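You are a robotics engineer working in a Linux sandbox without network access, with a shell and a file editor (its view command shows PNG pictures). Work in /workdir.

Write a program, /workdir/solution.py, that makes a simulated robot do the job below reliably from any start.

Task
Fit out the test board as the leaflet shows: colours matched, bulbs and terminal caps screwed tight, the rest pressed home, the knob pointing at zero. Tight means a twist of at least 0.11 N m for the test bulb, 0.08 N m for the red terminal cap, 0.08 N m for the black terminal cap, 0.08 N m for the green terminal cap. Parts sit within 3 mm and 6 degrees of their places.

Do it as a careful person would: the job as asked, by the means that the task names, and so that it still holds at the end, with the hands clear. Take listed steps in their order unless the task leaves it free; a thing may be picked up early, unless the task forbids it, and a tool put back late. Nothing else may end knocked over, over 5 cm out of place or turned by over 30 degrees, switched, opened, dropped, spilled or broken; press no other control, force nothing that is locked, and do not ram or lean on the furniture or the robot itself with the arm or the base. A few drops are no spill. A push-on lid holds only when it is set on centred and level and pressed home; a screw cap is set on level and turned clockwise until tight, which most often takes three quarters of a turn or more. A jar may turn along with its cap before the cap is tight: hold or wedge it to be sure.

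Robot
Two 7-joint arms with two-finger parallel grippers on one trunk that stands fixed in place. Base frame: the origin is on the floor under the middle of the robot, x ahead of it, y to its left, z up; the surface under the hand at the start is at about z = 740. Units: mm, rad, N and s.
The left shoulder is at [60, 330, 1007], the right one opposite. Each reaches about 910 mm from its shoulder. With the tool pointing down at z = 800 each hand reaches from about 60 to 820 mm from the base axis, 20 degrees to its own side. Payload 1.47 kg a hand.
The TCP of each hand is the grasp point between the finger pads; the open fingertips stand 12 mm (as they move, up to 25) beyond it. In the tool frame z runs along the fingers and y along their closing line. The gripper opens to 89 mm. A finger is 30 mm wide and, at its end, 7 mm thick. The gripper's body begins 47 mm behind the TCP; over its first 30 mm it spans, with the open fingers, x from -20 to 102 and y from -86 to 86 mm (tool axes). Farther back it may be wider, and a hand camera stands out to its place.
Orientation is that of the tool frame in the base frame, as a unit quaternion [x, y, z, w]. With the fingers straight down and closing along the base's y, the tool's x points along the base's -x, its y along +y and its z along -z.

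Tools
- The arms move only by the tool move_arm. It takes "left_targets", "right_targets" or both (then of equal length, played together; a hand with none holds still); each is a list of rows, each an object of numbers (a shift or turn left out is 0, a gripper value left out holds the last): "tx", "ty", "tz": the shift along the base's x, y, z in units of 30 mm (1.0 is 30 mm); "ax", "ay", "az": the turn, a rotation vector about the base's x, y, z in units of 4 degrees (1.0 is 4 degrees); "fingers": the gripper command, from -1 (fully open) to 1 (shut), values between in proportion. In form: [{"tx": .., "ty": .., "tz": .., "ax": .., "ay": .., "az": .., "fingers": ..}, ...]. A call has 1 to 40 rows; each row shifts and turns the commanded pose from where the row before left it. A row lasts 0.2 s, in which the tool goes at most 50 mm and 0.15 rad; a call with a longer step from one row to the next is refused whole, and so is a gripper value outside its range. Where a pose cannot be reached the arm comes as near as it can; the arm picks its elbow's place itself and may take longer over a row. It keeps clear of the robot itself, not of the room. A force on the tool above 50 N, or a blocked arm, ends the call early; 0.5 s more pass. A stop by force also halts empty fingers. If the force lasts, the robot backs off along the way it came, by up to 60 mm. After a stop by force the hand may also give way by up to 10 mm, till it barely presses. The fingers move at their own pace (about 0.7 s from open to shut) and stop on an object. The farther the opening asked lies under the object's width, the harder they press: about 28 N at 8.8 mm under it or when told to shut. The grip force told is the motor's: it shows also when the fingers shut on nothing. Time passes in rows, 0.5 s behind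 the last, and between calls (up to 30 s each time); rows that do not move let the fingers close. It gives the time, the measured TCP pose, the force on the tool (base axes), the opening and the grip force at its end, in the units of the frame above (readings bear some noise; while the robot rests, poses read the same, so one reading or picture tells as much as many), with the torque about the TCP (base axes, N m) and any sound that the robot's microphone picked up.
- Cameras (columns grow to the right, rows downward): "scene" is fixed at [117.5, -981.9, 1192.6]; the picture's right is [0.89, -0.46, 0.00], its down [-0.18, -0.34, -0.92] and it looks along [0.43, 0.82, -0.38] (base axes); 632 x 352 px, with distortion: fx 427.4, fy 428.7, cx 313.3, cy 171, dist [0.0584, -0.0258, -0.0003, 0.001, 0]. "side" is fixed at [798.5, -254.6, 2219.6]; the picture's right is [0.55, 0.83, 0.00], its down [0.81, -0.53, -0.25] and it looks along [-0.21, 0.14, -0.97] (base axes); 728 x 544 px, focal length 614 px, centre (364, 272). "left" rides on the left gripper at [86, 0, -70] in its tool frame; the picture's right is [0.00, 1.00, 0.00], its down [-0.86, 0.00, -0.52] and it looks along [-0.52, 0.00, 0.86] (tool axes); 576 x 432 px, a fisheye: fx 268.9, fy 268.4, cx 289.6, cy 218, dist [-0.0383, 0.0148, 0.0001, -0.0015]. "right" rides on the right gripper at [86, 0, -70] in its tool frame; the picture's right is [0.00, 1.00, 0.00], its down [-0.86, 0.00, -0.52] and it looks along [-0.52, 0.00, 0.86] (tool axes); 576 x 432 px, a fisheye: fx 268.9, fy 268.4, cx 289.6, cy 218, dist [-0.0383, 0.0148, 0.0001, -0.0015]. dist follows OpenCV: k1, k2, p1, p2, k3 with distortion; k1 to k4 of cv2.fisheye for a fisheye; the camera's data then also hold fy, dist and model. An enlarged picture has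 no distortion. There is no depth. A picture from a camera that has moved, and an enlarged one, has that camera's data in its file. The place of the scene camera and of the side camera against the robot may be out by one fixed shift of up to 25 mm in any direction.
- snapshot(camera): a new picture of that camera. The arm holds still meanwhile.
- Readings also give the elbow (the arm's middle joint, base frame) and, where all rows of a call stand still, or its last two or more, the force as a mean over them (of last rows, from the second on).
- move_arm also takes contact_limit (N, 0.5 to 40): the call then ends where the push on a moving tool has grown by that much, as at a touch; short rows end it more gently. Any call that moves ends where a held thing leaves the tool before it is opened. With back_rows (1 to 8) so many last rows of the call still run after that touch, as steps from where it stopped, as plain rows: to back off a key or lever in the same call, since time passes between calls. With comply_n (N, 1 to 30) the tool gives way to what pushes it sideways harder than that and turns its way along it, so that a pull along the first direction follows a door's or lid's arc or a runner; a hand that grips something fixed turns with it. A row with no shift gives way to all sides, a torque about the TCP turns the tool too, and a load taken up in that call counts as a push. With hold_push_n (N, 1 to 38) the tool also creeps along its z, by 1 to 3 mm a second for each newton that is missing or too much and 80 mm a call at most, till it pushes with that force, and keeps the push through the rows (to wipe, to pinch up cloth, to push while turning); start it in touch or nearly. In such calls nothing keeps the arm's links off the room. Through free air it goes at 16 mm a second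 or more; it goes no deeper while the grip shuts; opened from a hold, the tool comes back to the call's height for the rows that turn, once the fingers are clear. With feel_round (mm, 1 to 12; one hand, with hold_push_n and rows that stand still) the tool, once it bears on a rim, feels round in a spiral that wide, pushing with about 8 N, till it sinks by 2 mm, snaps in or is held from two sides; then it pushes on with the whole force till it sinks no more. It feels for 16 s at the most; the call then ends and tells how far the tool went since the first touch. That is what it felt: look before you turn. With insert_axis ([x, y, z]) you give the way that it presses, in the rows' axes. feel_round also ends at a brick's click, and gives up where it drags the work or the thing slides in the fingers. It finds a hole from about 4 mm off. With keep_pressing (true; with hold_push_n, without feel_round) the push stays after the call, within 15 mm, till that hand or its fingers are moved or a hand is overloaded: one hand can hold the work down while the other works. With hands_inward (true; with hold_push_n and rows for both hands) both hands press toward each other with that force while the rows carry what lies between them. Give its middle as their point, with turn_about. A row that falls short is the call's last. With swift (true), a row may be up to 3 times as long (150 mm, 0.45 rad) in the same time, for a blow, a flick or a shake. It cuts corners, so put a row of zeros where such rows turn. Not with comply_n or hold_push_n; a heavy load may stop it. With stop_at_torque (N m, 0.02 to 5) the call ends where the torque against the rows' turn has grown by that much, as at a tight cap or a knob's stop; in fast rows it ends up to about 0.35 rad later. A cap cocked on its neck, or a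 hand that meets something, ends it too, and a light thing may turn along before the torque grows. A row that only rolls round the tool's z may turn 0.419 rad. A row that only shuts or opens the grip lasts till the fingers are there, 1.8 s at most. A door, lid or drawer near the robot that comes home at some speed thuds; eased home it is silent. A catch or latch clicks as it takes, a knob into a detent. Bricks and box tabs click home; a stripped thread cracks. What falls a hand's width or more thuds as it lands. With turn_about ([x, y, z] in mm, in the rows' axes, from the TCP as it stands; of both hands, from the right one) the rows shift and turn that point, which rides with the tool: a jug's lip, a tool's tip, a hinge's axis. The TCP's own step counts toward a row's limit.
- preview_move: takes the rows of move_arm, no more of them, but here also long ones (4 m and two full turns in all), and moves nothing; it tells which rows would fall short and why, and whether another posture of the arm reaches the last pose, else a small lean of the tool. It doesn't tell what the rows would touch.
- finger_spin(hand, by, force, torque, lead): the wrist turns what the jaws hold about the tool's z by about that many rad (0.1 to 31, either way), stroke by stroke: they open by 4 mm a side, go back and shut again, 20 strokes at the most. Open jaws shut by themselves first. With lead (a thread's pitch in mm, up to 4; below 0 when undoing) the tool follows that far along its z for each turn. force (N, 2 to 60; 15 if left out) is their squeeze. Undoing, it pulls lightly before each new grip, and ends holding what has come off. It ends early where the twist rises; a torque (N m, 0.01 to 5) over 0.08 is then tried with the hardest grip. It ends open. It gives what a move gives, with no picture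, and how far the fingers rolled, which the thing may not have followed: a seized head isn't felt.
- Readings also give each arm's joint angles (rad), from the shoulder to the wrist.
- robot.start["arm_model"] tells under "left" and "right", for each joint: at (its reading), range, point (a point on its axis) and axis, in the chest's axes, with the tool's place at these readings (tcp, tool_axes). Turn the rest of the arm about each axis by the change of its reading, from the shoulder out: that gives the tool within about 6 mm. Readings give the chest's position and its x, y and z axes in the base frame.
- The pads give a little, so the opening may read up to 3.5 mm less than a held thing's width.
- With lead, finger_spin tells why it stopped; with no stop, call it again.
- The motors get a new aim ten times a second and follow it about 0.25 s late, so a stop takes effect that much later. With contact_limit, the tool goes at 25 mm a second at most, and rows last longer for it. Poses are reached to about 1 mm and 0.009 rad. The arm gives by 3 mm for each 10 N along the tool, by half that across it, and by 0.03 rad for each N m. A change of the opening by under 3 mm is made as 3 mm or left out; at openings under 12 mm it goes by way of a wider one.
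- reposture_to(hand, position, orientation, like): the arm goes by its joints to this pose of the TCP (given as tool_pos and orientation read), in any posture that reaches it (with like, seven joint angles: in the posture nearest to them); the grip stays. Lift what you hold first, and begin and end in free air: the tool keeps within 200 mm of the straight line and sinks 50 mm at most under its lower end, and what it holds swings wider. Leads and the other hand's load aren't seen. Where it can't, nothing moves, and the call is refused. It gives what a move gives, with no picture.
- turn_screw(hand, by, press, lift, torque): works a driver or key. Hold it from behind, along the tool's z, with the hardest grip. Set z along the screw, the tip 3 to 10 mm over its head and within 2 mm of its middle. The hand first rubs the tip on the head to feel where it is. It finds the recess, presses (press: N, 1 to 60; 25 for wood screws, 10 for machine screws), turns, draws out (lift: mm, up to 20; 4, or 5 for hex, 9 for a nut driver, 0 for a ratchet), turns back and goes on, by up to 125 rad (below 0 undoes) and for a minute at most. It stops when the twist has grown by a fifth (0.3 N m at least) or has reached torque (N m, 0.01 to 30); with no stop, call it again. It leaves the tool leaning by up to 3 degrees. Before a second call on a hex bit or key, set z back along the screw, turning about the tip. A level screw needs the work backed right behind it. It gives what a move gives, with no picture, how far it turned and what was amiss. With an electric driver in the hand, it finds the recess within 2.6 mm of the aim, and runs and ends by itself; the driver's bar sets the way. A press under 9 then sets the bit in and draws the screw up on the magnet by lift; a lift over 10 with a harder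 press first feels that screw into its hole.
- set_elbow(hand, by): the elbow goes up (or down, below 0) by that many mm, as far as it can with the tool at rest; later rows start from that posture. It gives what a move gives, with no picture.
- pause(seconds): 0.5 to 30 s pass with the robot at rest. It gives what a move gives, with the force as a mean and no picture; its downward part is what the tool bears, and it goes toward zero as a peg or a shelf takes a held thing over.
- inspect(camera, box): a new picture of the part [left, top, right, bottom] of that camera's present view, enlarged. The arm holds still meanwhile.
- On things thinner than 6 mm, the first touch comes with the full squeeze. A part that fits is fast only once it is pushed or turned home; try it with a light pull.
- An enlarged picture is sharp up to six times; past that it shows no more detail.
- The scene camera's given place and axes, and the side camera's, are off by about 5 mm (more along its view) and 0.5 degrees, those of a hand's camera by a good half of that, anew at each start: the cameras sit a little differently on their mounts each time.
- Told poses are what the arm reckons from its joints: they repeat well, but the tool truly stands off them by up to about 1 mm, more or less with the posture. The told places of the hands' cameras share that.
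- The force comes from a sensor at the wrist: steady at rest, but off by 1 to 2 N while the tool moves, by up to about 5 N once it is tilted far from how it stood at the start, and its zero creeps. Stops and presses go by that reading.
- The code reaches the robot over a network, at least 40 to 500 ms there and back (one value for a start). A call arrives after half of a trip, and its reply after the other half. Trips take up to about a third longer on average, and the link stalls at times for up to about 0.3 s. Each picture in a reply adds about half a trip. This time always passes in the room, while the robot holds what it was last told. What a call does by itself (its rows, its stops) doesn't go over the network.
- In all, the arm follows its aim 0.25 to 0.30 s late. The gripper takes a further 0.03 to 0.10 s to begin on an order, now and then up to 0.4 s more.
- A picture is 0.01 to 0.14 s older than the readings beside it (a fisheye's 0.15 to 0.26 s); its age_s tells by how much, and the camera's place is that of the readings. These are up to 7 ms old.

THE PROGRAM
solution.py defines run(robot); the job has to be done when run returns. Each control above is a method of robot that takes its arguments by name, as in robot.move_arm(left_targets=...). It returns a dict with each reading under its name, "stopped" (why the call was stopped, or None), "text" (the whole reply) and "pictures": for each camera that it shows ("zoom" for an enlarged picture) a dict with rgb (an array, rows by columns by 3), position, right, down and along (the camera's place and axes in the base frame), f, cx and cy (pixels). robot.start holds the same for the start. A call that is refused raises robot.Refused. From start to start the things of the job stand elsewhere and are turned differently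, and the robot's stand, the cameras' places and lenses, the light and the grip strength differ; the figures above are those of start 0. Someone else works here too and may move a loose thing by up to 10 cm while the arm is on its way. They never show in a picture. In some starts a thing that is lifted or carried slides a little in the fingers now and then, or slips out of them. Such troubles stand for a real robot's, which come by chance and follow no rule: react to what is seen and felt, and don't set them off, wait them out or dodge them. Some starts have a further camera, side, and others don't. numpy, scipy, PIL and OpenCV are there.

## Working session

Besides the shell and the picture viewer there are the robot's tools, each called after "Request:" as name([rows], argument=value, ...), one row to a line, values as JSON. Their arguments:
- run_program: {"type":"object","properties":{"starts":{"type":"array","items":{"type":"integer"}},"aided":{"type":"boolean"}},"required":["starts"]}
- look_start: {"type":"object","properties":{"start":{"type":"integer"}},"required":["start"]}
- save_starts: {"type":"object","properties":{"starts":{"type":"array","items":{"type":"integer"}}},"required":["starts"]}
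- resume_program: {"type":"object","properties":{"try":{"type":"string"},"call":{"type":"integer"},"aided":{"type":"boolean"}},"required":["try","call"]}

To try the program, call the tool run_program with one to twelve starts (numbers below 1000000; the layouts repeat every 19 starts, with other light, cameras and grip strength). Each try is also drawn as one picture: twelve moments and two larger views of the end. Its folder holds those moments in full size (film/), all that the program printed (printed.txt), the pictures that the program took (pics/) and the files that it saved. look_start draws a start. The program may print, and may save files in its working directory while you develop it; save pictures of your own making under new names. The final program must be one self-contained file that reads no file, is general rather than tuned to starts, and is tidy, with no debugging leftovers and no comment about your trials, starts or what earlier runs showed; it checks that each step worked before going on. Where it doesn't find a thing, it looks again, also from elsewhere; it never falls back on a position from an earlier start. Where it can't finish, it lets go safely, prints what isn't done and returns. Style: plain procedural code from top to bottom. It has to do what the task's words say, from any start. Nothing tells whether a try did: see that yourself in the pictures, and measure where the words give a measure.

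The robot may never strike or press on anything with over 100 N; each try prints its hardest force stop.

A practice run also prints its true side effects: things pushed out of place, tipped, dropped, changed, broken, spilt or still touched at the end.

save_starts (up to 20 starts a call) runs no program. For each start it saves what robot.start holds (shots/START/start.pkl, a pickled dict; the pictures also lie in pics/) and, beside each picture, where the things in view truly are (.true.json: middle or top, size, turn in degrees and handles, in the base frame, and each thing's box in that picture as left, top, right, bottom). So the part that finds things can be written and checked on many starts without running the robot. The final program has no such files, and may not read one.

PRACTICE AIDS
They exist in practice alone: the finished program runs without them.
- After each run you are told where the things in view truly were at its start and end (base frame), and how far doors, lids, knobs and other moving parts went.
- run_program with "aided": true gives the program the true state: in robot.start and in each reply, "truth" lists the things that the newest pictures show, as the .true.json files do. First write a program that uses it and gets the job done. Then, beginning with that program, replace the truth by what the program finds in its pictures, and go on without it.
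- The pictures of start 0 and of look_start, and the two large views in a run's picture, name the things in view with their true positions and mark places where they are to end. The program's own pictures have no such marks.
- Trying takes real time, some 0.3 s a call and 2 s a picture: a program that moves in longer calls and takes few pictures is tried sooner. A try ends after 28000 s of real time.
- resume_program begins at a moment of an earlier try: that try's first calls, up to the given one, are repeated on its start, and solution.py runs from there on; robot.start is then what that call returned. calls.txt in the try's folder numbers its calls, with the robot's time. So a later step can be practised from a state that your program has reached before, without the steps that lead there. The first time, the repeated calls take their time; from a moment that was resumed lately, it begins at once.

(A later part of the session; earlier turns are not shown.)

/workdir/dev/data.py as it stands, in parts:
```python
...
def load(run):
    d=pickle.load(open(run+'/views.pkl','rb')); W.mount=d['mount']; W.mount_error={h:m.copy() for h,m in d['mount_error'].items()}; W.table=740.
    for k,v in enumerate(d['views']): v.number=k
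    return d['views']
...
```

```bash
cd /workdir && cat dev/src/e_scene.py dev/src/f_fit.py
```

```text
# ---------------------------------------------------------------- colours

# Bounds of log(red / green), log(green / blue) and log brightness.
COLOURS = {"table": ((0.2, 0.56), (-0.05, 0.23), (0, 9)),
           "cream": ((-0.06, 0.12), (0.09, 0.3), (4.7, 9)),
           "wood": ((0.06, 0.42), (0.24, 0.7), (0, 9)),
           "black": ((-0.16, 0.19), (-0.16, 0.19), (0, 4.9)),
           "white": ((-0.15, 0.18), (-0.15, 0.18), (4.55, 9)),
           "metal": ((-0.16, 0.2), (-0.16, 0.19), (0, 9)),
           "brass": ((-0.05, 0.55), (0.24, 2), (0, 9)),
           "red": ((0.56, 3), (-0.1, 0.42), (0, 9)),
           "orange": ((0.14, 1.2), (0.48, 3), (0, 9)),
           "yellow": ((-0.15, 0.24), (0.43, 3), (0, 9)),
           "green": ((-3, -0.22), (0.15, 2), (0, 9)),
           "blue": ((-2, -0.1), (-2, -0.12), (0, 9))}
TABLE_TONE = (0.37, 0.09)


def tones(view, rgb):
    red, green, blue = np.moveaxis(np.log(rgb[..., :3] + np.float32(4)), -1, 0)
    cast = world.cast[view.hand]
    return np.stack([red - green - cast[0], green - blue - cast[1], (red + green + blue) / 3], -1)


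def likeness(tone, colour):
    """From 1, well within the colour's bounds, to -1, well outside them."""
    low, high = np.float32(COLOURS[colour]).T
    inside = np.minimum(tone - low, high - tone) / np.float32([0.05, 0.05, 0.15])
    return np.clip(np.minimum(np.minimum(inside[..., 0], inside[..., 1]), inside[..., 2]), -1, 1)


def balance_colours(views):
    """Measures each camera's colour cast on the table top."""
    for hand in HANDS:
        world.cast[hand] = (0.0, 0.0)
        tone = np.vstack([tones(v, v.rgb[::8, ::8]).reshape(-1, 3) for v in views if v.hand == hand])
        world.cast[hand] = (np.median(tone[likeness(tone, "table") > 0, :2], axis=0) - TABLE_TONE).tolist()


def overhead(view, image, corner, shape, step, level):
    """A view's image laid onto a level grid whose rows run along x; NaN where it shows nothing."""
    lens = np.array([[view.f, 0, view.centre[0]], [0, view.f, view.centre[1]], [0, 0, 1]])
    grid = np.array([[0, step, corner[0]], [step, 0, corner[1]], [0, 0, level], [0, 0, 1]])
    return cv2.warpPerspective(np.float32(image), lens @ inverse(eye(view))[:3] @ grid, shape[::-1],
                               flags=cv2.INTER_LINEAR | cv2.WARP_INVERSE_MAP, borderValue=(np.nan,) * 4)


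def mosaic(views, images, level, combine=np.add):
    """The views' images over the whole map: their mean, or their least or greatest; -1 where none shows."""
    total, count = np.zeros(MAP_SHAPE, np.float32), np.zeros(MAP_SHAPE, np.float32)
    for view, image in zip(views, images):
        layer = overhead(view, image, MAP_CORNER, MAP_SHAPE, CELL, level)
        shown = np.isfinite(layer)
        total = np.where(shown, np.where(count > 0, combine(total, layer), layer), total)
        count += shown
    return np.where(count > 0, total / (np.maximum(count, 1) if combine is np.add else 1), -1)


def colour_mosaic(views, colour, level, combine=np.add):
    return mosaic(views, (likeness(tones(v, v.rgb), colour) for v in views), level, combine)


def patches(mask, least_area):
    """The connected patches of a map, largest first, each as its points' x and y."""
    count, labels, stats, _ = cv2.connectedComponentsWithStats(np.uint8(mask))
    return [np.float32(MAP_CORNER + CELL * np.argwhere(labels == k))
            for k in sorted(range(1, count), key=lambda k: -stats[k, 4]) if stats[k, 4] * CELL ** 2 >= least_area]


def paint(image, points, value):
    """Fills the convex hull of points given as column and row."""
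    hull = cv2.convexHull(np.int32(np.clip(points, -8000, 8000) * 16))
    return cv2.fillConvexPoly(image, hull, value, shift=4)


def footprint(points):
    return paint(np.zeros(MAP_SHAPE, np.uint8), (points[:, 1::-1] - MAP_CORNER[::-1]) / CELL, 1) > 0


def opened(mask, size):
    return cv2.morphologyEx(np.uint8(mask), cv2.MORPH_OPEN, np.ones((size, size))) > 0


# ---------------------------------------------------------------- the board and the cameras

def find_board(views):
    """Roughly: where a cream rectangle of the board's size fits best."""
    cream = np.float32(colour_mosaic(views, "cream", world.table + BOARD_HEIGHT))
    best = -np.inf
    for yaw in range(-20, 21, 2):
        pattern = np.zeros((200, 240), np.float32)
        for grow, value in ((14, -1), (0, 1)):
            corners = apply(turn(Z, yaw), box((-108 - grow, 108 + grow), (-178 - grow, 178 + grow), (0,)))
            paint(pattern, corners[:, 1::-1] / CELL + [120, 100], value)
        score = cv2.matchTemplate(cream, pattern, cv2.TM_CCORR)
        if score.max() > best:
            best, spot = score.max(), np.unravel_index(score.argmax(), score.shape)
            middle = MAP_CORNER + CELL * np.add(spot, [100, 120])
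            world.board = shift([*middle, world.table + BOARD_HEIGHT]) @ turn(Z, yaw)


def peak(score):
    """Where a map is highest, to a fraction of a cell."""
    i, j = np.add(np.unravel_index(score[1:-1, 1:-1].argmax(), np.subtract(score.shape, 2)), 1)
    return [i, j] + np.clip([(a - c) / (2 * min(a + c - 2 * b, -1e-9))
                             for a, b, c in (score[i - 1:i + 2, j], score[i, j - 1:j + 2])], -1, 1)


def find_holes(view, reach):
    """The board's empty holes in a view, as their numbers and pixels."""
    step, places, scores = 0.25, apply(world.board, HOLES), {}
    pattern = -np.float32(np.clip(2.2 - step * np.hypot(*np.mgrid[-18:19, -18:19]), 0, 0.4))
    count = int(reach / step)
    grey = view.rgb.mean(2)
    for number, place in enumerate(places):
        patch = overhead(view, grey, place[:2] - step * (count + 18), (2 * count + 37,) * 2, step, place[2])
        if np.isfinite(patch).all():
            scores[number] = cv2.matchTemplate(patch, pattern, cv2.TM_CCOEFF_NORMED)
    if len(scores) < 8:
        return [], []
    near = np.hypot(*(np.moveaxis(np.indices((2 * count + 1,) * 2), 0, -1) - peak(sum(scores.values()))).T).T < 8
    numbers = [n for n, score in scores.items() if score[near].max() > 0.6]
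    spots = [places[n] + [*(step * (peak(np.where(near, scores[n], -1)) - count)), 0] for n in numbers]
    return numbers, project(view, np.reshape(spots, (-1, 3)))


def small_move(change):
    """The pose for three shifts in mm and a rotation vector in degrees."""
    return pose(Rotation.from_rotvec(np.radians(change[3:])).as_matrix(), change[:3])


def true_up(views):
    """Fits the board's pose and the cameras' mounting errors to the holes; the arms may stand a little off."""
    rough, values = world.board, np.zeros(16)
    for reach in (10, 4):
        seen = [(view, *find_holes(view, reach)) for view in views]
        seen = [sight for sight in seen if len(sight[1]) >= 8]
        if min(sum(sight[0].hand == hand for sight in seen) for hand in HANDS) < 2:
            return False

        def misfit(values):
            world.board = rough @ small_move(np.r_[values[:3], 0, 0, values[3]])
            world.mount_error = {"left": small_move(values[4:10]), "right": small_move(values[10:16])}
            pixels = [(project(view, apply(world.board, HOLES[numbers]) + off) - spots).ravel() / 0.4
                      for (view, numbers, spots), off in zip(seen, values[16:].reshape(-1, 3))]
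            return np.concatenate(pixels + [values[16:] / 0.4, values[2:3] / 0.7,
                                            values[4:16] / np.tile([3, 3, 3, 0.4, 0.4, 0.4], 2)])

        fit = least_squares(misfit, np.r_[values[:16], np.zeros(3 * len(seen))], loss="soft_l1", max_nfev=30)
        values, error = fit.x, np.median(np.abs(misfit(fit.x)))
        log("true_up", len(seen), sum(len(s[1]) for s in seen), error, world.board[:3, 3], values[3:16], np.abs(values[16:]).max())  #DBG
    world.table = world.board[2, 3] - BOARD_HEIGHT
    return error < 1.5


# ---------------------------------------------------------------- the other fixtures

RACK_HEIGHT = 16.0
LEAFLET_HEIGHT = 275.0
LEAFLET_SLOPE = 2.2


def prism(corners, low, high):
    return np.array([(x, y, z) for x, y in corners for z in (low, high)])


def find_leaflet(views, on_table):
    """The ends of the leaflet's foot: the straight near edge of the large white patch, left end last."""
    white = colour_mosaic(views, "white", world.table, np.maximum) > 0
    bare = colour_mosaic(views, "table", world.table, np.maximum) > 0
    x = MAP_CORNER[0] + CELL * np.arange(MAP_SHAPE[0])[:, None]
    found = patches(opened(white & ~bare & on_table & (x > world.board[0, 3] + 120), 5), 15000)
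    if not found:
        return None
    front = np.array([(found[0][found[0][:, 1] == y, 0].min(), y) for y in np.unique(found[0][:, 1])])
    lines = [np.polyfit(*front[[k, k + 40]].T[::-1], 1) for k in range(0, len(front) - 40, 3)]
    on_line = max((np.abs(np.polyval(line, front[:, 1]) - front[:, 0]) < 3 for line in lines), key=np.sum)
    line = np.polyfit(*front[on_line].T[::-1], 1)
    return np.array([[np.polyval(line, y), y, world.table] for y in front[on_line, 1][[0, -1]]])


def map_fixtures(views):
    """Finds the table's edges, the racks and the leaflet, and draws them and the board into the map of heights."""
    table = patches(opened(colour_mosaic(views, "table", world.table) > 0.3, 5), 3000)
    (near, right), (far, left) = np.percentile(np.vstack(table), [0.02, 99.98], axis=0)
    world.table_top = box((near, far), (right, left), (world.table,))
    on_table = footprint(world.table_top)
    world.clutter = [apply(world.board, body) for body in BOARD_BODIES]
    rim = footprint(apply(world.board, box((-121, 121), (-191, 191), (0,))))
    wood = ~opened(colour_mosaic(views, "wood", world.table + RACK_HEIGHT - 1) < 0.4, 5)
    world.racks = []
    ground = np.moveaxis(np.indices(MAP_SHAPE), 0, -1) * CELL + MAP_CORNER
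    fixtures = np.where(ground[..., 0] > far - 10, world.table + 900, world.table)
    foot = find_leaflet(views, on_table)
    if foot is not None:
        along, width = unit(foot[1] - foot[0]), np.linalg.norm(foot[1] - foot[0])
        leaflet = frame(np.cross(along, Z), Z, foot[0])
        back, across = np.moveaxis((ground - foot[0, :2]) @ leaflet[:2, :2], -1, 0)
        covered = (back > -2) & (across > -4) & (across < width + 4)
        rise = np.clip(LEAFLET_SLOPE * (back + 4), 0, LEAFLET_HEIGHT)
        fixtures = np.maximum(fixtures, world.table + covered * rise)
        sheet = [(-2, 0), (LEAFLET_HEIGHT / LEAFLET_SLOPE, LEAFLET_HEIGHT), (230, LEAFLET_HEIGHT), (230, 0)]
        world.clutter.append(apply(leaflet, [(x, y, z) for x, z in sheet for y in (-4, width + 4)]))
        wood &= ~covered
    for patch in patches(opened(wood & on_table & ~rim, 15), 4000):
        world.racks.append(prism(cv2.boxPoints(cv2.minAreaRect(patch)), world.table, world.table + RACK_HEIGHT))
    for body in world.clutter[:len(BOARD_BODIES)] + world.racks:
        fixtures = np.maximum(fixtures, footprint(body) * body[:, 2].max())
    world.fixtures = np.float32(fixtures)
    log("table", near, far, right, left, "leaflet", None if foot is None else foot[:, :2].ravel(), "racks", [np.r_[r.mean(0)[:2], np.ptp(r, axis=0)[:2]] for r in world.racks])  #DBG
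    redraw()


def get_bearings():
    """Surveys the table, finds the board, trues up the cameras on it and maps the fixtures. Gives the views."""
    views = survey()
    balance_colours(views)
    find_board(views)
    map_fixtures(views)
    close_ups = []
    for distance in (200, 250):
        holes = apply(world.board, HOLES.mean(0))
        for hand in HANDS[::-1]:
            outward = unit((holes - SHOULDER[hand]) * [1, 1, 0])
            for yaw, lean in ((-110, 0 * Z), (-40, 0.5 * np.cross(outward, Z)), (0, 0.5 * outward), (110, 0 * Z)):
                close_ups.append(look(holes, 105, distance, lean - Z, [hand], yaw))
            rest(hand)
        if true_up(views + [view for view in close_ups if view is not None]):
            map_fixtures(views)
            return views
    raise Setback("the board was not found")


# ---------------------------------------------------------------- fitting a part's edges to pictures

PROFILE_STEP = 0.2


def hidden(points, camera, body):
    """Which points a convex solid hides from a camera, all in the solid's frame."""
    height = points @ body.planes[:, :3].T + body.planes[:, 3] + 0.05
    rate = (camera - points) @ body.planes[:, :3].T + 1e-9
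    crossing = -height / rate
    return np.where(rate < 0, crossing, 0).max(1) < np.where(rate > 0, crossing, 1).min(1)


def visible_edges(kind, place, view):
    """The numbers of the edge samples that a view shows, and which of those lie on a solid's outline."""
    edges, camera = kind.edges, eye(view)[:3, 3]
    local = apply(inverse(place), camera)
    facing = np.einsum("nfk,nk->nf", edges.faces, local - edges.points) > 0
    rim = facing[:, 0] != facing[:, 1]
    crease = facing.all(1) & ((edges.faces[:, 0] * edges.faces[:, 1]).sum(1) < 0.75)
    chosen = np.flatnonzero(rim | crease)
    for number, body in enumerate(kind.solids):
        chosen = chosen[(edges.solid[chosen] == number) | ~hidden(edges.points[chosen], local, body)]
    for hand_pose, width in view.hands.values():
        if np.linalg.norm(hand_pose[:3, 3] - place[:3, 3]) < 200:
            for body in finger_solids(width):
                points = apply(inverse(hand_pose) @ place, edges.points[chosen])
                chosen = chosen[~hidden(points, apply(inverse(hand_pose), camera), body)]
    pixels = project(view, apply(place, edges.points[chosen]))
    chosen = chosen[((pixels > 4) & (pixels < np.array(view.rgb.shape[1::-1]) - 5)).all(1)]
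    return chosen, rim[chosen]


def edge_profiles(kind, place, view, axes, reach):
    """For each visible edge sample: how it moves across its edge for small moves about the axes,
    how much the picture looks like that edge at each distance across, and its weight."""
    chosen, rim = visible_edges(kind, place, view)
    count = int(reach / PROFILE_STEP)
    if len(chosen) < 5:
        return np.zeros((0, 6)), np.zeros((0, 2 * count + 1)), np.zeros(0)
    edges = kind.edges
    points = apply(place, edges.points[chosen])
    pixels = project(view, points)
    scale = view.f / apply(inverse(eye(view)), points)[:, 2:]
    along = project(view, apply(place, edges.points[chosen] + edges.along[chosen])) - pixels
    weight = edges.length[chosen] * np.minimum(np.linalg.norm(along / scale, axis=1), 1)
    along = unit(along)
    across = along[:, ::-1] * [1, -1]
    outward = project(view, apply(place, edges.points[chosen] + edges.faces[chosen].sum(1))) - pixels
    across *= np.where((across * outward).sum(1, keepdims=True) < 0, -1, 1)
    moves = [project(view, apply(axes @ small_move(change) @ inverse(axes), points)) - pixels for change in np.eye(6)]
    slopes = np.einsum("jnk,nk->nj", moves, across / scale)

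    blur = max(0.2 * float(np.median(scale)), 0.8)
    smooth = cv2.GaussianBlur(np.float32(view.rgb), (0, 0), blur)
    line = pixels[:, None] + PROFILE_STEP * np.arange(-count, count + 1)[:, None] * (scale * across)[:, None]

    def tone_at(offset):
        where = np.float32(line + offset[:, None])
        return tones(view, cv2.remap(smooth, where, None, cv2.INTER_LINEAR, borderMode=cv2.BORDER_REPLICATE))

    sharp, skew = (np.linalg.norm((tone_at(blur * way) - tone_at(-blur * way)) * [1.5, 1.5, 1], axis=-1)
                   for way in (across, along))
    crest = sharp / (cv2.dilate(sharp, np.ones((1, 7))) + 1e-6)
    score = crest ** 2 * sharp ** 2 / (sharp ** 2 + 2 * skew ** 2 + 0.07 ** 2)
    tone = tone_at(0 * across)
    step_out = np.r_[np.ones(7), 0, -np.ones(7)][None] / 14
    for number, body in enumerate(kind.solids):
        own = rim & (edges.solid[chosen] == number)
        if own.any():
            score[own] += cv2.filter2D(np.float64(likeness(tone[own], body.colour)), -1, step_out)
        if body.colour != kind.colour:
            weight[own] *= 1.5
    return slopes, score, weight


def refine(kind, place, sights, axes, spread):
    """The pose near this one whose edges fit the pictures best, and how well they fit.

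    Each sight is a view and the pose, in that view, of the frame in which place and axes are given.
    The spread tells how far the pose may be off along and about the axes, in mm and degrees.
    """
    random = np.random.default_rng(0)
    spread, total, fit = np.array(spread, float), np.zeros(6), 0.0
    for share in (1, 0.5, 0.2):
        reach = min(2.5 * share * (spread[:3].max() + spread[3:].max() / 3), 12) + 2
        slopes, score, weight = (np.concatenate(a) for a in zip(*(
            edge_profiles(kind, base @ place, view, base @ axes, reach) for view, base in sights)))
        if weight.sum() < 15:
            return place, 0.0
        weight, rows = weight / weight.sum(), np.arange(len(weight))
        mean, scatter = np.zeros(6), np.diag(spread * share)
        for softness in (0.6, 0.5, 0.4, 0.3, 0.3, 0.2, 0.2, 0.15):
            soft = cv2.GaussianBlur(score, (21, 1), softness * (0.5 + share) / PROFILE_STEP)
            trials = mean + random.standard_normal((900 if softness == 0.6 else 250, 6)) @ scatter.T
            columns = np.clip((trials @ slopes.T / PROFILE_STEP + soft.shape[1] / 2).astype(int), 0, soft.shape[1] - 1)
            fits_of_trials = soft[rows, columns] @ weight
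            best = np.argsort(0.008 * (((total + trials) / spread) ** 2).sum(1) - fits_of_trials)[:25]
            scatter = np.linalg.cholesky(1.3 * np.cov(trials[best].T) + np.diag((0.01 * spread) ** 2))
            mean, fit = trials[best[:12]].mean(0), fits_of_trials[best[:12]].mean()
        place, total = axes @ small_move(mean) @ inverse(axes) @ place, total + mean
    return place, float(fit)


def best_roll(kind, place, sights, axes, spread):
    """Like refine, for a capacitor whose pins may stand at any angle about its axis."""
    place, _ = refine(kind, place, sights, axes, spread)
    about_axis = place @ shift(kind.middle)
    trials = [refine(kind, place @ turn(Z, roll), sights, about_axis, (0.3, 0.3, 0.5, 0.5, 0.5, 14))
              for roll in range(0, 180, 36)]
    return max(trials, key=lambda trial: trial[1])
```

```bash
cd /workdir && cat dev/src/g_find.py dev/dbg.py dev/data.py dev/evaldet.py dev/fake.py dev/build.py dev/e1.py; ls dev runs
```

```text
# ---------------------------------------------------------------- finding the loose parts

PATCH_STEP = 1.25


def cast_onto(view, points, level):
    """Where points appear on a level plane as seen from a view's camera."""
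    camera = eye(view)[:3, 3]
    rays = points - camera
    return camera[:2] + rays[:, :2] * (camera[2] - level) / np.maximum(-rays[:, 2:], 15)


def shows(view, point, radius):
    """Whether a view takes in all that lies within a radius of a point."""
    pixels = project(view, point + radius * np.array([X, Y, -X, -Y]))
    return bool(((pixels > 0) & (pixels < view.rgb.shape[1::-1])).all())


def evidence(view, spot, reach, known):
    """The colours round a spot, seen from above, and where they tell nothing: off the table and at known bodies."""
    half = int((reach + 95) / PATCH_STEP)
    corner, shape = spot[:2] - half * PATCH_STEP, (2 * half + 1,) * 2
    rgb = overhead(view, view.rgb, corner, shape, PATCH_STEP, spot[2])
    usable = paint(np.zeros(shape, np.uint8), (cast_onto(view, world.table_top, spot[2]) - corner)[:, ::-1] / PATCH_STEP, 1)
    fingers = [apply(place, body.points) for place, width in view.hands.values() for body in finger_solids(width)]
    for body in world.clutter + fingers + [apply(part.pose, part.kind.corners) for part in known]:
        paint(usable, (cast_onto(view, body, spot[2]) - corner)[:, ::-1] / PATCH_STEP, 0)
    usable = np.float32(cv2.erode(usable, np.ones((3, 3))) * np.isfinite(rgb[..., 0]))
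    tone = tones(view, np.nan_to_num(rgb))
    return SimpleNamespace(view=view, corner=corner, level=spot[2], usable=usable,
                           colour=lru_cache(None)(lambda colour: np.float32(likeness(tone, colour) * usable)))


def match(kind, place, patches_seen, reach):
    """Slides a part's silhouettes over the patches. Gives the best pose, its score in square mm of
    matching colour, that score's share of the area in view, and the share of the area that is in view."""
    count = int(reach / PATCH_STEP)
    score, layers = np.zeros((2 * count + 1,) * 2, np.float32), []
    for patch in patches_seen:
        outlines = [(cast_onto(patch.view, apply(place, body.points), patch.level) - patch.corner) / PATCH_STEP
                    for body in kind.solids]
        low = np.maximum(np.vstack(outlines).min(0).astype(int), count)
        high = np.minimum(np.vstack(outlines).max(0).astype(int) + 2, len(patch.usable) - count)
        if (high - low).min() < 2:
            continue
        masks = {body.colour: np.zeros(high - low, np.float32) for body in kind.solids}
        for body, points in zip(kind.solids, outlines):
            paint(masks[body.colour], (points - low)[:, ::-1], 1)
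        window = np.s_[low[0] - count:high[0] + count, low[1] - count:high[1] + count]
        for colour, mask in masks.items():
            colours = patch.colour(colour)[window]
            if colour != kind.colour:
                mask, colours = mask * (1 - masks[kind.colour]), np.maximum(colours, -0.3)
            score += cv2.matchTemplate(colours, mask, cv2.TM_CCORR)
            layers.append((patch.usable[window], mask))
    i, j = np.unravel_index(score.argmax(), score.shape)
    in_view = sum((usable[i:i + len(mask), j:j + mask.shape[1]] * mask).sum() for usable, mask in layers)
    return SimpleNamespace(kind=kind, pose=shift(PATCH_STEP * np.array([i - count, j - count, 0])) @ place,
                           score=score.max() * PATCH_STEP ** 2 / len(patches_seen), share=score.max() / (in_view + 1),
                           in_view=in_view / (sum(mask.sum() for _, mask in layers) + 1))


def middle(part):
    return apply(part.pose, part.kind.middle)


def laid(kind, attitude, spot, level):
    """The pose of a part in this attitude, with its middle over a spot and its lowest point at a level."""
    lowest = apply(attitude, kind.corners)[:, 2].min()
    return shift([*(spot[:2] - apply(attitude, kind.middle)[:2]), level - lowest]) @ attitude


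def resting_poses(kind, spot):
    """The ways in which a part may stand or lie at a spot."""
    at_rack = min([-cv2.pointPolygonTest(np.float32(rack[::2, :2]), spot[:2].tolist(), True) for rack in world.racks] + [99])
    levels = [0] * bool(at_rack > -25) + [RACK_HEIGHT] * bool(at_rack < 10)
    ways = []
    if kind.family in ("knob", "lens", "cap"):
        ways += [(np.eye(4), level) for level in levels]
    else:
        rolls = (0, 90) if kind.family == "capacitor" else (0,)
        ways += [(turn(Z, yaw) @ turn(Y, kind.lying) @ turn(Z, roll), level)
                 for yaw, roll, level in product(range(0, 360, 15), rolls, levels)]
        if at_rack < 15:
            yaws = (0,) if kind.family in ("bulb", "capacitor") else range(0, 180, 15)
            ways += [(turn(Z, yaw), 4.5 if kind is BULB else RACK_HEIGHT + kind.bottom) for yaw in yaws]
    return [laid(kind, attitude, spot, world.table + level) for attitude, level in ways]


def level_axes(part):
    """Axes through a part's middle: z up, x along the part if it lies."""
    return frame(part.pose[:3, 2] if abs(part.pose[2, 2]) < 0.9 else part.pose[:3, 0], Z, middle(part))


def settle(part, views, leaning=True):
    """Fits a part's pose to the views: as it rests, or leaning on something if that fits clearly better."""
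    sights = [(view, np.eye(4)) for view in views]
    fit_pose = best_roll if part.kind.family == "capacitor" else refine
    flat = fit_pose(part.kind, part.pose, sights, level_axes(part), (2, 2, 0.3, 0.5, 0.5, 6))
    part.pose, part.fit = flat
    if leaning and len(views) > 1 and abs(part.pose[2, 2]) < 0.9:
        tilted = fit_pose(part.kind, part.pose, sights, level_axes(part), (2, 2, 4, 6, 10, 4))
        log("    settle", part.kind.name, flat[1], tilted[1], apart(flat[0], tilted[0]))  #DBG
        if tilted[1] > flat[1] + 0.08:
            part.pose, part.fit = tilted


def views_of(views, spot, radius, most=3):
    """The views that show a spot most nearly from above."""
    showing = [view for view in views if shows(view, spot, radius)] or [view for view in views if shows(view, spot, 0)]
    return sorted(showing, key=lambda view: -unit(eye(view)[:3, 3] - spot)[2])[:most]


def best_match(kinds, views, spot, reach, known):
    """The kind and pose that explain the most colour round a spot, or None."""
    patches_seen = [evidence(view, spot, reach, known) for view in views]
    if not patches_seen or not kinds:
        return None
    found = [match(kind, place, patches_seen, reach) for kind in kinds for place in resting_poses(kind, spot)]
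    found = [match(f.kind, f.pose, patches_seen, 5) for f in sorted(found, key=lambda f: -f.score)[:12]]
    found = [f for f in found if f.share > 0.35 and f.in_view > 0.35 and f.score > 90
             and all(np.linalg.norm(middle(f) - middle(part)) > 15 for part in known)]
    return max(found, key=lambda f: f.score, default=None)


def detect(views, kinds, known):
    """The parts of these kinds, each kind as often as it is listed, that the views show besides the known ones."""
    open_table = footprint(world.table_top) & (world.fixtures < world.table + RACK_HEIGHT + 1)
    found = []
    for colour in sorted({kind.colour for kind in kinds}):
        candidates = [kind for kind in KINDS if kind.colour == colour and any(kind is k for k in kinds)]
        images = [likeness(tones(view, view.rgb), colour) for view in views]
        mask = np.any([mosaic(views, images, world.table + level) > 0.2 for level in (10, 30, 55)], axis=0)
        for patch in patches(opened(mask & open_table, 4), 90):
            tiles = np.maximum(np.ceil(np.ptp(patch, axis=0) / 80), 1)
            tile_of = np.minimum((patch - patch.min(0)) // (np.ptp(patch, axis=0) / tiles + 0.01), tiles - 1) @ [100, 1]
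            for tile in np.unique(tile_of):
                points = patch[tile_of == tile]
                spot = np.r_[(points.min(0) + points.max(0)) / 2, world.table + 12]
                for _ in range(3):
                    part = best_match(candidates, views_of(views, spot, 30), spot, np.ptp(points, axis=0).max() / 2 + 4, known + found)
                    if part is None:
                        break
                    settle(part, views_of(views, middle(part), part.kind.radius))
                    log("  found", part.kind.name, middle(part), "axis", part.pose[:3, 2], "score", float(part.score), float(part.share), float(part.in_view), "fit", part.fit)  #DBG
                    if part.fit < 0.45:
                        break
                    found.append(part)
    chosen = []
    for part in sorted(found, key=lambda part: -part.fit * part.share):
        if sum(p.kind is part.kind for p in chosen) < sum(k is part.kind for k in kinds):
            chosen.append(SimpleNamespace(kind=part.kind, pose=part.pose, fit=part.fit, grip={}, done=False))
    return chosen


import pickle, traceback, time, os
np.set_printoptions(precision=2, suppress=True, linewidth=200)
DBG = SimpleNamespace(file=None, views=[], calls=0, events=[])


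def log(*words):
    if DBG.file is None:
        DBG.file = open("log.txt" if os.path.basename(os.getcwd()) != "workdir" else "/tmp/log.txt", "w", buffering=1)
    t = getattr(world, "readings", {}).get("time", 0)
    print(f"[{DBG.calls} {t:.0f}]", *[f"{w:.2f}" if isinstance(w, float) else w for w in words], file=DBG.file)


def record(name, arguments, reply):
    DBG.calls += 1
    extra = " | ".join(l for l in reply["text"].split("\n") if not l.startswith(("left_", "right_", "chest", "time", "left joints", "right joints")))
    if name != "inspect" and (extra.strip() or name != "move_arm"):
        hand = arguments.get("hand") or ("left" if "left_targets" in arguments else "right")
        log("   >", name, hand, {k: v for k, v in arguments.items() if "targets" not in k and k != "hand"}, tool(hand)[:3, 3], "F", reply.get(hand + "_ft_force"),
            "w", opening(hand), extra.replace("; the commanded pose now lies on the row's line, as far along as the tool got", "")[:260])


def record_view(view):
    view.call = DBG.calls
    view.number = len(DBG.views)
    DBG.views.append(SimpleNamespace(**{k: v for k, v in vars(view).items() if k != "rgb"}))


def event(name, **data):
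    with open("events.pkl" if os.path.basename(os.getcwd()) != "workdir" else "/tmp/events.pkl", "ab") as f:
        pickle.dump(dict(name=name, call=DBG.calls, **data), f)


job = run


def run(robot):
    try:
        job(robot)
    except Exception:
        log(traceback.format_exc())
        print(traceback.format_exc()[-600:])
    pickle.dump(dict(views=DBG.views, mount=world.mount, mount_error=world.mount_error), open("views.pkl", "wb"))
    print("cpu", round(time.process_time()))
import sys,pickle,glob,json,cv2,numpy as np
sys.path.insert(0,'/workdir'); sys.path.insert(0,'/workdir/dev')
import solution as S
from mont import mont
W=S.world
def load(run):
    d=pickle.load(open(run+'/views.pkl','rb')); W.mount=d['mount']; W.mount_error={h:m.copy() for h,m in d['mount_error'].items()}; W.table=740.
    for k,v in enumerate(d['views']): v.number=k
    return d['views']
def pix(run,v):
    v.rgb=cv2.imread(sorted(glob.glob(run+'/pics/*_zoom.png'),key=lambda f:int(f.split('/')[-1].split('_')[0]))[v.number])[:,:,::-1].copy(); return v
def views(run): return [pix(run,v) for v in load(run)]
def truth(n):
    best=[]
    for f in glob.glob(f'/workdir/shots/{n%19}/pics/*.true.json'):
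        for o in json.load(open(f))['things']:
            if not any(o['name']==b['name'] and o['centre']==b['centre'] for b in best): best.append(o)
    return best
def draw(v,kind,place,size=200,pad=1.25):
    c=S.apply(place,kind.middle); u=S.project(v,c); r=kind.radius*pad*v.f/S.apply(S.inverse(S.eye(v)),c)[2]; k=size/(2*r)
    im=cv2.warpAffine(v.rgb,np.array([[k,0,size/2-k*u[0]],[0,k,size/2-k*u[1]]]),(size,size),flags=cv2.INTER_CUBIC)
    ch,rim=S.visible_edges(kind,place,v)
    for p,b in zip((S.project(v,S.apply(place,kind.edges.points[ch]))-u)*k+size/2,rim): cv2.circle(im,(int(p[0]*8),int(p[1]*8)),5,(0,255,255) if b else (255,0,255),-1,cv2.LINE_AA,3)
    return im
def scene(run):
    V=views(run); W.cast={}; W.parts=[]; W.held=dict.fromkeys(S.HANDS); W.mount_error={h:np.eye(4) for h in S.HANDS}
    S.balance_colours(V[:24]); S.find_board(V[:24]); ok=S.true_up(V[:32]); S.map_fixtures(V[:24]); return V
def compare(parts,n):
    out=[]
    for o in truth(n):
        name={'test bulb':'bulb','fuse carrier':'fuse','shorting link':'link','regulator knob':'knob'}.get(o['name'],o['name'])
        d=[S.middle(p)-o['centre'] for p in parts if p.kind.name==name]
        d=min(d,key=np.linalg.norm) if d else np.ones(3)*99
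        out.append((name,d))
    return out
import sys; sys.path.insert(0,'/workdir/dev')
from data import *
import time,re
for run in sys.argv[1:]:
    n=int(run.split('start')[-1])
    V=scene(run)[:24]; t=time.time()
    P=S.detect(V,[k for k,_ in S.STEPS],[])
    c=compare(P,n); e=np.array([d for _,d in c])
    print(n,len(P),round(time.time()-t),'median',np.median(e,0).round(1),'bad',[(a,b.round(1).tolist()) for a,b in c if np.abs(b).max()>2],'minfit',[(p.kind.name,round(p.fit,2)) for p in P if p.fit<.7],flush=True)
    pickle.dump(dict(parts=[(p.kind.name,p.pose) for p in P],world={k:getattr(W,k) for k in('board','table','fixtures','racks','clutter','table_top','cast','mount','mount_error')}),open(f'/workdir/dev/scene{n%19}.pkl','wb'))
    mont([draw(S.views_of(V,S.middle(p),p.kind.radius,1)[0],p.kind,p.pose,110) for p in sorted(P,key=lambda p:[k.name for k in S.KINDS].index(p.kind.name))],18,f'/workdir/pics/det{n%19}.png')
"""kinematic stand-in robot for dry runs"""
import pickle,numpy as np,sys
sys.path.insert(0,'/workdir')
import solution as S
from scipy.spatial.transform import Rotation
class Fake:
    class Refused(Exception): pass
    def __init__(s,n):
        s.start=pickle.load(open(f'/workdir/shots/{n}/start.pkl','rb')); s.r={k:v for k,v in s.start.items() if k!='pictures'}; s.r['text']=''; s.r['stopped']=None; s.n=0
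    def pose(s,h): return S.pose(Rotation.from_quat(s.r[h+'_orientation']).as_matrix(),s.r[h+'_tool_pos'])
    def put(s,h,T):
        q=S.posture(h,T,np.array(s.r[h+'_joint angles']))
        if q is None: print('fake: unreachable',h,T[:3,3]); return
        s.r[h+'_tool_pos']=T[:3,3].copy(); s.r[h+'_orientation']=Rotation.from_matrix(T[:3,:3]).as_quat(); s.r[h+'_joint angles']=q
    def move_arm(s,**k):
        s.r=dict(s.r); s.n+=1
        for h in S.HANDS:
            for row in k.get(h+'_targets',[]):
                d=np.array([row.get(a,0) for a in('tx','ty','tz')])*30; w=np.radians([4*row.get(a,0) for a in('ax','ay','az')])
                assert np.linalg.norm(d)<=50 and np.linalg.norm(w)<=.15,(d,w)
                T=s.pose(h)
                if d.any() or w.any(): s.put(h,S.pose(Rotation.from_rotvec(w).as_matrix()@T[:3,:3],T[:3,3]+d))
                if 'fingers' in row: s.r[h+'_width']=(1-row['fingers'])*44.5
                s.r['time']+=.2
        s.r['time']+=.8
        return s.r
    def set_elbow(s,hand,by): s.r=dict(s.r); s.put(hand,s.pose(hand)); return s.r
    def inspect(s,camera,box):
        c=s.pose(camera)@S.world.mount[camera]
        if s.verbose: print(camera,box,c[:3,3].round(),s.pose(camera)[:3,2].round(2),round(s.r['time']))
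        return dict(s.r,pictures={'zoom':dict(rgb=None,f=500,cx=288,cy=288,position=c[:3,3],right=c[:3,0],along=c[:3,2])})
    verbose=True
if __name__=='__main__':
    S.run(Fake(int(sys.argv[1]))); print(open('/tmp/log.txt').read())
import sys,glob,re
final='final' in sys.argv
s=''.join(open(f).read() for f in sorted(glob.glob('/workdir/dev/src/*.py')))
if final: s=''.join(l for l in s.splitlines(True) if '#DBG' not in l)
else:
    for a in sys.argv[1:]: s+='\n\n'+open(a).read()
    s+=open('/workdir/dev/dbg.py').read()
open('/workdir/solution.py','w').write(s)
compile(s,'solution.py','exec'); print(len(s.splitlines()),'lines')
def run(robot):
    begin(robot)
    log('views', len(get_bearings()))
dev:
ba.py
build.py
cal0.pkl
cam0.py
data.py
dbg.py
e1.py
evaldet.py
fake.py
kin.py
mont.py
scene0.pkl
scene1.pkl
scene2.pkl
scene3.pkl
scene4.pkl
scene5.pkl
scene6.pkl
scene7.pkl
scene8.pkl
scene9.pkl
show.py
src
x0.py
x1.py

runs:
002_start1
003_start0
004_start0
005_start0
006_start0
006_start1
006_start22
007_start0
008_start0
009_start0
010_start0
011_start14
011_start3
011_start4
012_start0
012_start1
012_start2
012_start3
012_start4
012_start5
012_start6
012_start7
012_start8
012_start9
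```

```bash
cd /workdir && cat dev/x1.py
```

```text
import time, pickle, traceback, cv2
from scipy.spatial.transform import Slerp
np.set_printoptions(precision=2,suppress=True,linewidth=170)
DOWN=np.diag([-1.,1,-1])
def rz(a): return turn(2,np.radians(a))
def ry(a): return turn(1,np.radians(a))
def rx(a): return turn(0,np.radians(a))
S={}; LOG=[]
OTHER={'left':'right','right':'left'}
def note(r):
    if 'left_tool_pos' in r: S['r']=r
    return r
def pose(h):
    r=S['r']; return np.array(r[h+'_tool_pos'],float), Rot.from_quat(r[h+'_orientation']).as_matrix()
def joints(h): return np.array(S['r'][h+'_joint angles'])
def tip(w): return np.sqrt(55**2-(w/2-9)**2)-29.9
def fcmd(w): return float(np.clip(1-2*w/89,-1,1))
def row(d=(0,0,0),w=(0,0,0)): return dict(zip(['tx','ty','tz','ax','ay','az'],map(float,np.r_[np.array(d)/30,np.degrees(w)/4])))
def extra(r):
    return ' | '.join(l for l in r['text'].split('\n') if not l.startswith(('left_','right_','chest','time','left j','right j')))
def call(h,rows,tag='',**k):
    r=note(S['robot'].move_arm(**{h+'_targets':rows},**k))
    if tag or r['stopped'] or 'heard' in r['text']: print(tag,h,'t',r['time'],pose(h)[0],'F',r[h+'_ft_force'],r[h+'_ft_torque'],'w',r[h+'_width'],r[h+'_gripper_force'],extra(r))
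    return r
def go(h,p,R,step=45,w=None,tag='go',**k):
    p=np.array(p,float); p0,R0=pose(h); q0=joints(h); q=best(h,p,R,q0); s=-SIDE[h]
    if q is None: raise Exception('no ik %s %s'%(h,p))
    if Rot.from_matrix(R@R0.T).magnitude()<.3: q=q0
    A=R0@turn(2,-s*q0[6]); B=R@turn(2,-s*q[6]); v=Rot.from_matrix(B@A.T).as_rotvec()
    def at(n): return [Rot.from_rotvec(v*t).as_matrix()@A@turn(2,s*(q0[6]+t*(q[6]-q0[6]))) for t in np.linspace(0,1,n+1)]
    Rs=at(10); ang=max(Rot.from_matrix(b@a.T).magnitude() for a,b in zip(Rs,Rs[1:]))*10
    n=int(max(1,np.ceil(max(np.linalg.norm(p-p0)/step,ang/.14)))); Rs=at(n)
    rows=[row((p-p0)/n,Rot.from_matrix(b@a.T).as_rotvec()) for a,b in zip(Rs,Rs[1:])]+[{},{}]
    if w is not None: rows[0]['fingers']=fcmd(w)
    while rows:
        r=call(h,rows[:40],tag if tag!='go' else '',**k); rows=rows[40:]
        if r['stopped']: break
    a,Q=pose(h); e=np.degrees(Rot.from_matrix(Q@R.T).as_rotvec())
    if np.linalg.norm(a-p)>2.5 or np.linalg.norm(e)>1: print('    err',a-p,e,joints(h),q)
    return r
def grip(h,w): return call(h,[{'fingers':fcmd(w)}],'grip')
def proj(h,P):
    p,R=pose(h); c=S['robot'].start['pictures'].get(h) or dict(dist=[-0.0383, 0.0148, 0.0001, -0.0015],cx=289.6,cy=218,f=268.9) if 'pictures' in S['robot'].start else None
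    Rc=np.array([[0,1,0],[-.856,0,-.517],[-.517,0,.856]])
    v=Rc@(R.T@(np.array(P)-p)-[86.4,0,-70.2])
    th=np.arctan2(np.hypot(v[0],v[1]),v[2]); k=c['dist']
    td=th*(1+k[0]*th**2+k[1]*th**4+k[2]*th**6+k[3]*th**8)
    return np.array([c['cx'],c['cy']])+c['f']*td*v[:2]/np.hypot(v[0],v[1])
def at(h,P,half,tag=''):
    u=proj(h,P); box=[max(0,u[0]-half),max(0,u[1]-half),min(576,u[0]+half),min(432,u[1]+half)]
    r=S['robot'].inspect(camera=h,box=[int(b) for b in box])
    LOG.append(dict(tag=tag,pic=r['pictures']['zoom'],hand=h,read={k:v for k,v in S['r'].items() if k not in('pictures','text')},box=box))
def frame(x,z):
    x=np.array(x,float); z=np.array(z,float); z/=np.linalg.norm(z); x-=z*(x@z); x/=np.linalg.norm(x); return np.c_[x,np.cross(z,x),z]
def dirn(a): return np.array([np.cos(np.radians(a)),np.sin(np.radians(a)),0])
UP=np.array([0,0,1.])
def run(robot):
    S['robot']=robot; note(robot.start)
    try: main(robot)
    except Exception: print(traceback.format_exc())
    pickle.dump(LOG,open('log.pkl','wb'))
def pick(h,O,M,gA,RA,w,wo):
    """part origin O, axes M; grasp gA, RA in the part's frame"""
    p=O+M@gA; R=M@RA
    go(h,[p[0],p[1],900],R,w=wo); go(h,p+[0,0,30],R); go(h,p,R,step=10); grip(h,0); go(h,[p[0],p[1],930],R)
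def hand_over(h,gA,RA,gB,RB,wA,wB,H=np.array([430,0,900.])):
    b=OTHER[h]; s=SIDE[h]
    M=frame([0,s,1],[0,-s,1])
    pA,TA,pB,TB=H+M@gA,M@RA,H+M@gB,M@RB
    at(h,pose(h)[0]+pose(h)[1]@[10,0,15],60,'A holds'); go(h,pA,TA); fix(h); go(b,pB-90*TB[:,2],TB,w=wB+14); fix(b)
    go(b,pB-25*TB[:,2],TB); go(b,pB,TB,step=10); grip(b,0); grip(h,wA+20); go(h,pA-70*TA[:,2],TA)
    at(h,H,60,'A sees'); at(b,H,60,'B sees')
    go(h,[350,450*s,1000],rz(180)@DOWN); fix(h)
def insert(h,P,M,gB,RB,pin,push=20,feel=4,off=(0,0,0)):
    p=P+M@gB+off; R=M@RB
    go(h,p+[0,0,90],R); fix(h)
    go(h,p+[0,0,pin+4],R)
    call(h,[{}]*3,'feel',hold_push_n=push,feel_round=feel); print('   from the place',pose(h)[0]-p+off)
    call(h,[row([0,0,-2])]*10,'push',contact_limit=30); print('   from the place',pose(h)[0]-p+off)
    return p,R
B0=np.array([525.,-54,0])
RA=frame([0,0,-1],[-1,0,0]); RB=frame([1,0,0],[0,0,-1])

def fix(h):
    p,R=pose(h); q=best(h,p,R,joints(h))
    if np.linalg.norm(fk(h,q)[2]-fk(h,joints(h))[2])>60 or abs(joints(h)[2])>1.2:
        path=fk(h,joints(h)+np.linspace(0,1,11)[:,None]*(q-joints(h)))[0]
        print('fix',h,joints(h),q,'dev',np.abs(path-p).max(0))
        note(S['robot'].reposture_to(hand=h,position=[float(v) for v in p],orientation=[float(v) for v in Rot.from_matrix(R).as_quat()],like=[float(v) for v in q]))
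def spin(h,**k):
    r=note(S['robot'].finger_spin(hand=h,**k)); print('spin',k,'t',r['time'],pose(h)[0],r[h+'_ft_force'],r[h+'_ft_torque'],r[h+'_width'],extra(r)); return r
def park(h): go(h,[350,450*SIDE[h],1000],rz(180)@DOWN); fix(h)
```

View /workdir/start0/pics/000_side.png

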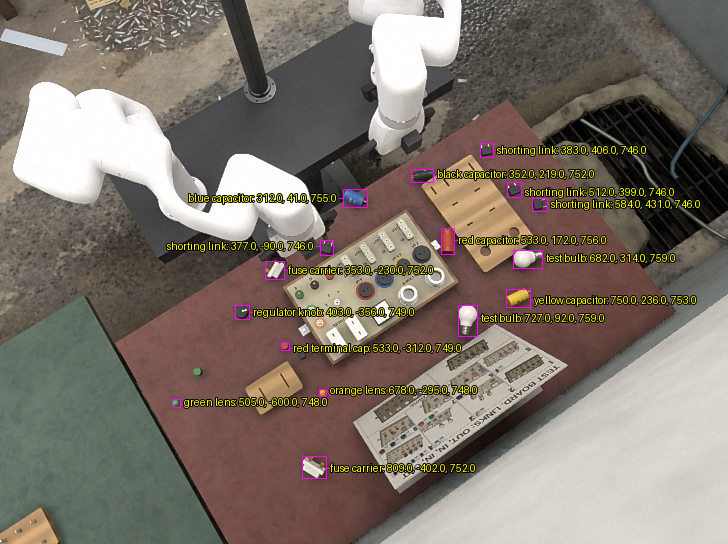

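```bash
cd /workdir && cat dev/mont.py; ls pics | head -80; cat runs/012_start4/log.txt | cut -c1-330 | head -60; python3 - <<'E'
import json
d=json.load(open('/workdir/shots/0/pics/000_side.true.json'))
for o in d['things']: print({k:v for k,v in o.items() if k!='box'})
E
```

```text
import sys,pickle,cv2,numpy as np,glob,os
def last(): return sorted(glob.glob('/workdir/runs/*'))[-1]
def mont(ims,cols,out,size=None):
    ims=[np.ascontiguousarray(i) for i in ims]
    if size: ims=[cv2.resize(i,(size,int(size*i.shape[0]/i.shape[1])),interpolation=cv2.INTER_AREA) for i in ims]
    h=max(i.shape[0] for i in ims); w=max(i.shape[1] for i in ims)
    rows=(len(ims)+cols-1)//cols
    M=np.zeros((h*rows,w*cols,3),np.uint8)
    for k,i in enumerate(ims): M[k//cols*h:k//cols*h+i.shape[0],k%cols*w:k%cols*w+i.shape[1]]=i if i.ndim==3 else i[...,None]
    cv2.imwrite(out,M[:,:,::-1])
a.png
b.png
det0.png
det1.png
det2.png
det3.png
det4.png
det5.png
det6.png
det7.png
det8.png
det9.png
sides0.png
sides1.png
sides2.png
sides3.png
sides4.png
[50 69] table 342.00 1050.00 -512.00 702.00 leaflet [ 779.89 -202.    728.38  222.  ] racks [array([565., 435., 282., 162.]), array([ 640.71, -276.34,   95.94,  131.69])]
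[51 76] ease right [-1.54 -0.89  2.15  1.37  0.55  1.11  0.9 ] [ 1.02  0.63 -0.09  1.39 -0.2   1.04  1.3 ]
[52 77]    > set_elbow right {'by': 200} [475.4 178.1 898.9] F [0.3, -0.1, 0.1] w 88.70 right hand out of reach, approached as far as the arm can: row 1
[52 77]   -> [-1.88 -0.67  2.71  1.39  0.04  1.03  1.16] (np.float64(0.5099019513592662), np.float64(0.1614738325386148))
[58 87]    > move_arm right {} [527.9  92.5 883.8] F [0.4, -0.1, 0.0] w 88.70 right hand out of reach, approached as far as the arm can: row 8 (row 8: the arm is stretched; short by 11.0 mm and 0.105 rad)
[58 87] short right 33.28 20.05 [-2.3  -1.26  2.05  0.48 -1.92 -1.41  2.03] [ 0.58  0.63  0.08  1.39  0.21  1.04 -1.3 ]
[58 87] look failed [539.6  162.   787.53]
[58 87] look failed [539.6  162.   787.53]
[58 87] look failed [539.6  162.   787.53]
[58 87] look failed [539.6  162.   787.53]
[58 87] Traceback (most recent call last):
  File "solution.py", line 1176, in run
    job(robot)
    ~~~^^^^^^^
  File "solution.py", line 1136, in run
    log('views', len(get_bearings()))
                     ~~~~~~~~~~~~^^
  File "solution.py", line 859, in get_bearings
    rest(hand)
    ~~~~^^^^^^
  File "solution.py", line 536, in rest
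    raise Setback("the " + hand + " hand cannot withdraw")
<run_path>.Setback: the right hand cannot withdraw

{'name': 'test bulb', 'centre': [682.0, 314.0, 759.0], 'size': [45.0, 45.0, 75.0], 'yaw': 134.0, 'tilt': 79, 'foot_top_z': [723.0, 795.0]}
{'name': 'test bulb', 'centre': [727.0, 92.0, 759.0], 'size': [45.0, 45.0, 75.0], 'yaw': 22.0, 'tilt': 79, 'foot_top_z': [723.0, 795.0]}
{'name': 'fuse carrier', 'centre': [353.0, -230.0, 752.0], 'size': [24.0, 54.0, 36.0], 'yaw': 28.0, 'tilt': 108, 'foot_top_z': [735.0, 769.0]}
{'name': 'fuse carrier', 'centre': [809.0, -402.0, 752.0], 'size': [24.0, 54.0, 36.0], 'yaw': -63.0, 'tilt': 108, 'foot_top_z': [735.0, 769.0]}
{'name': 'black capacitor', 'centre': [352.0, 219.0, 752.0], 'size': [25.0, 25.0, 55.0], 'yaw': 66.0, 'tilt': 90, 'foot_top_z': [740.0, 765.0]}
{'name': 'shorting link', 'centre': [377.0, -90.0, 746.0], 'size': [12.0, 29.0, 34.0], 'yaw': 131.0, 'tilt': 90, 'foot_top_z': [740.0, 752.0]}
{'name': 'yellow capacitor', 'centre': [750.0, 236.0, 753.0], 'size': [27.0, 27.0, 59.0], 'yaw': -98.0, 'tilt': 90, 'foot_top_z': [740.0, 767.0]}
{'name': 'shorting link', 'centre': [383.0, 406.0, 746.0], 'size': [12.0, 29.0, 34.0], 'yaw': 158.0, 'tilt': 90, 'foot_top_z': [740.0, 752.0]}
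{'name': 'blue capacitor', 'centre': [312.0, 41.0, 755.0], 'size': [30.0, 30.0, 61.0], 'yaw': 123.0, 'tilt': 90, 'foot_top_z': [738.0, 772.0]}
{'name': 'shorting link', 'centre': [584.0, 431.0, 746.0], 'size': [12.0, 29.0, 34.0], 'yaw': 65.0, 'tilt': 90, 'foot_top_z': [740.0, 752.0]}
{'name': 'red capacitor', 'centre': [533.0, 172.0, 756.0], 'size': [32.0, 32.0, 65.0], 'yaw': 55.0, 'tilt': 90, 'foot_top_z': [733.0, 778.0]}
{'name': 'shorting link', 'centre': [512.0, 399.0, 746.0], 'size': [12.0, 29.0, 34.0], 'yaw': 169.0, 'tilt': 90, 'foot_top_z': [740.0, 752.0]}
{'name': 'regulator knob', 'centre': [403.0, -356.0, 749.0], 'size': [32.0, 32.0, 19.0], 'yaw': -16.0, 'tilt': 0, 'foot_top_z': [740.0, 759.0]}
{'name': 'orange lens', 'centre': [678.0, -295.0, 748.0], 'size': [17.0, 17.0, 16.0], 'yaw': -98.0, 'tilt': 0, 'foot_top_z': [740.0, 756.0]}
{'name': 'green lens', 'centre': [505.0, -600.0, 748.0], 'size': [17.0, 17.0, 16.0], 'yaw': -159.0, 'tilt': 0, 'foot_top_z': [740.0, 756.0]}
{'name': 'red terminal cap', 'centre': [533.0, -312.0, 749.0], 'size': [19.0, 19.0, 18.0], 'yaw': 167.0, 'tilt': 0, 'foot_top_z': [740.0, 758.0]}
```

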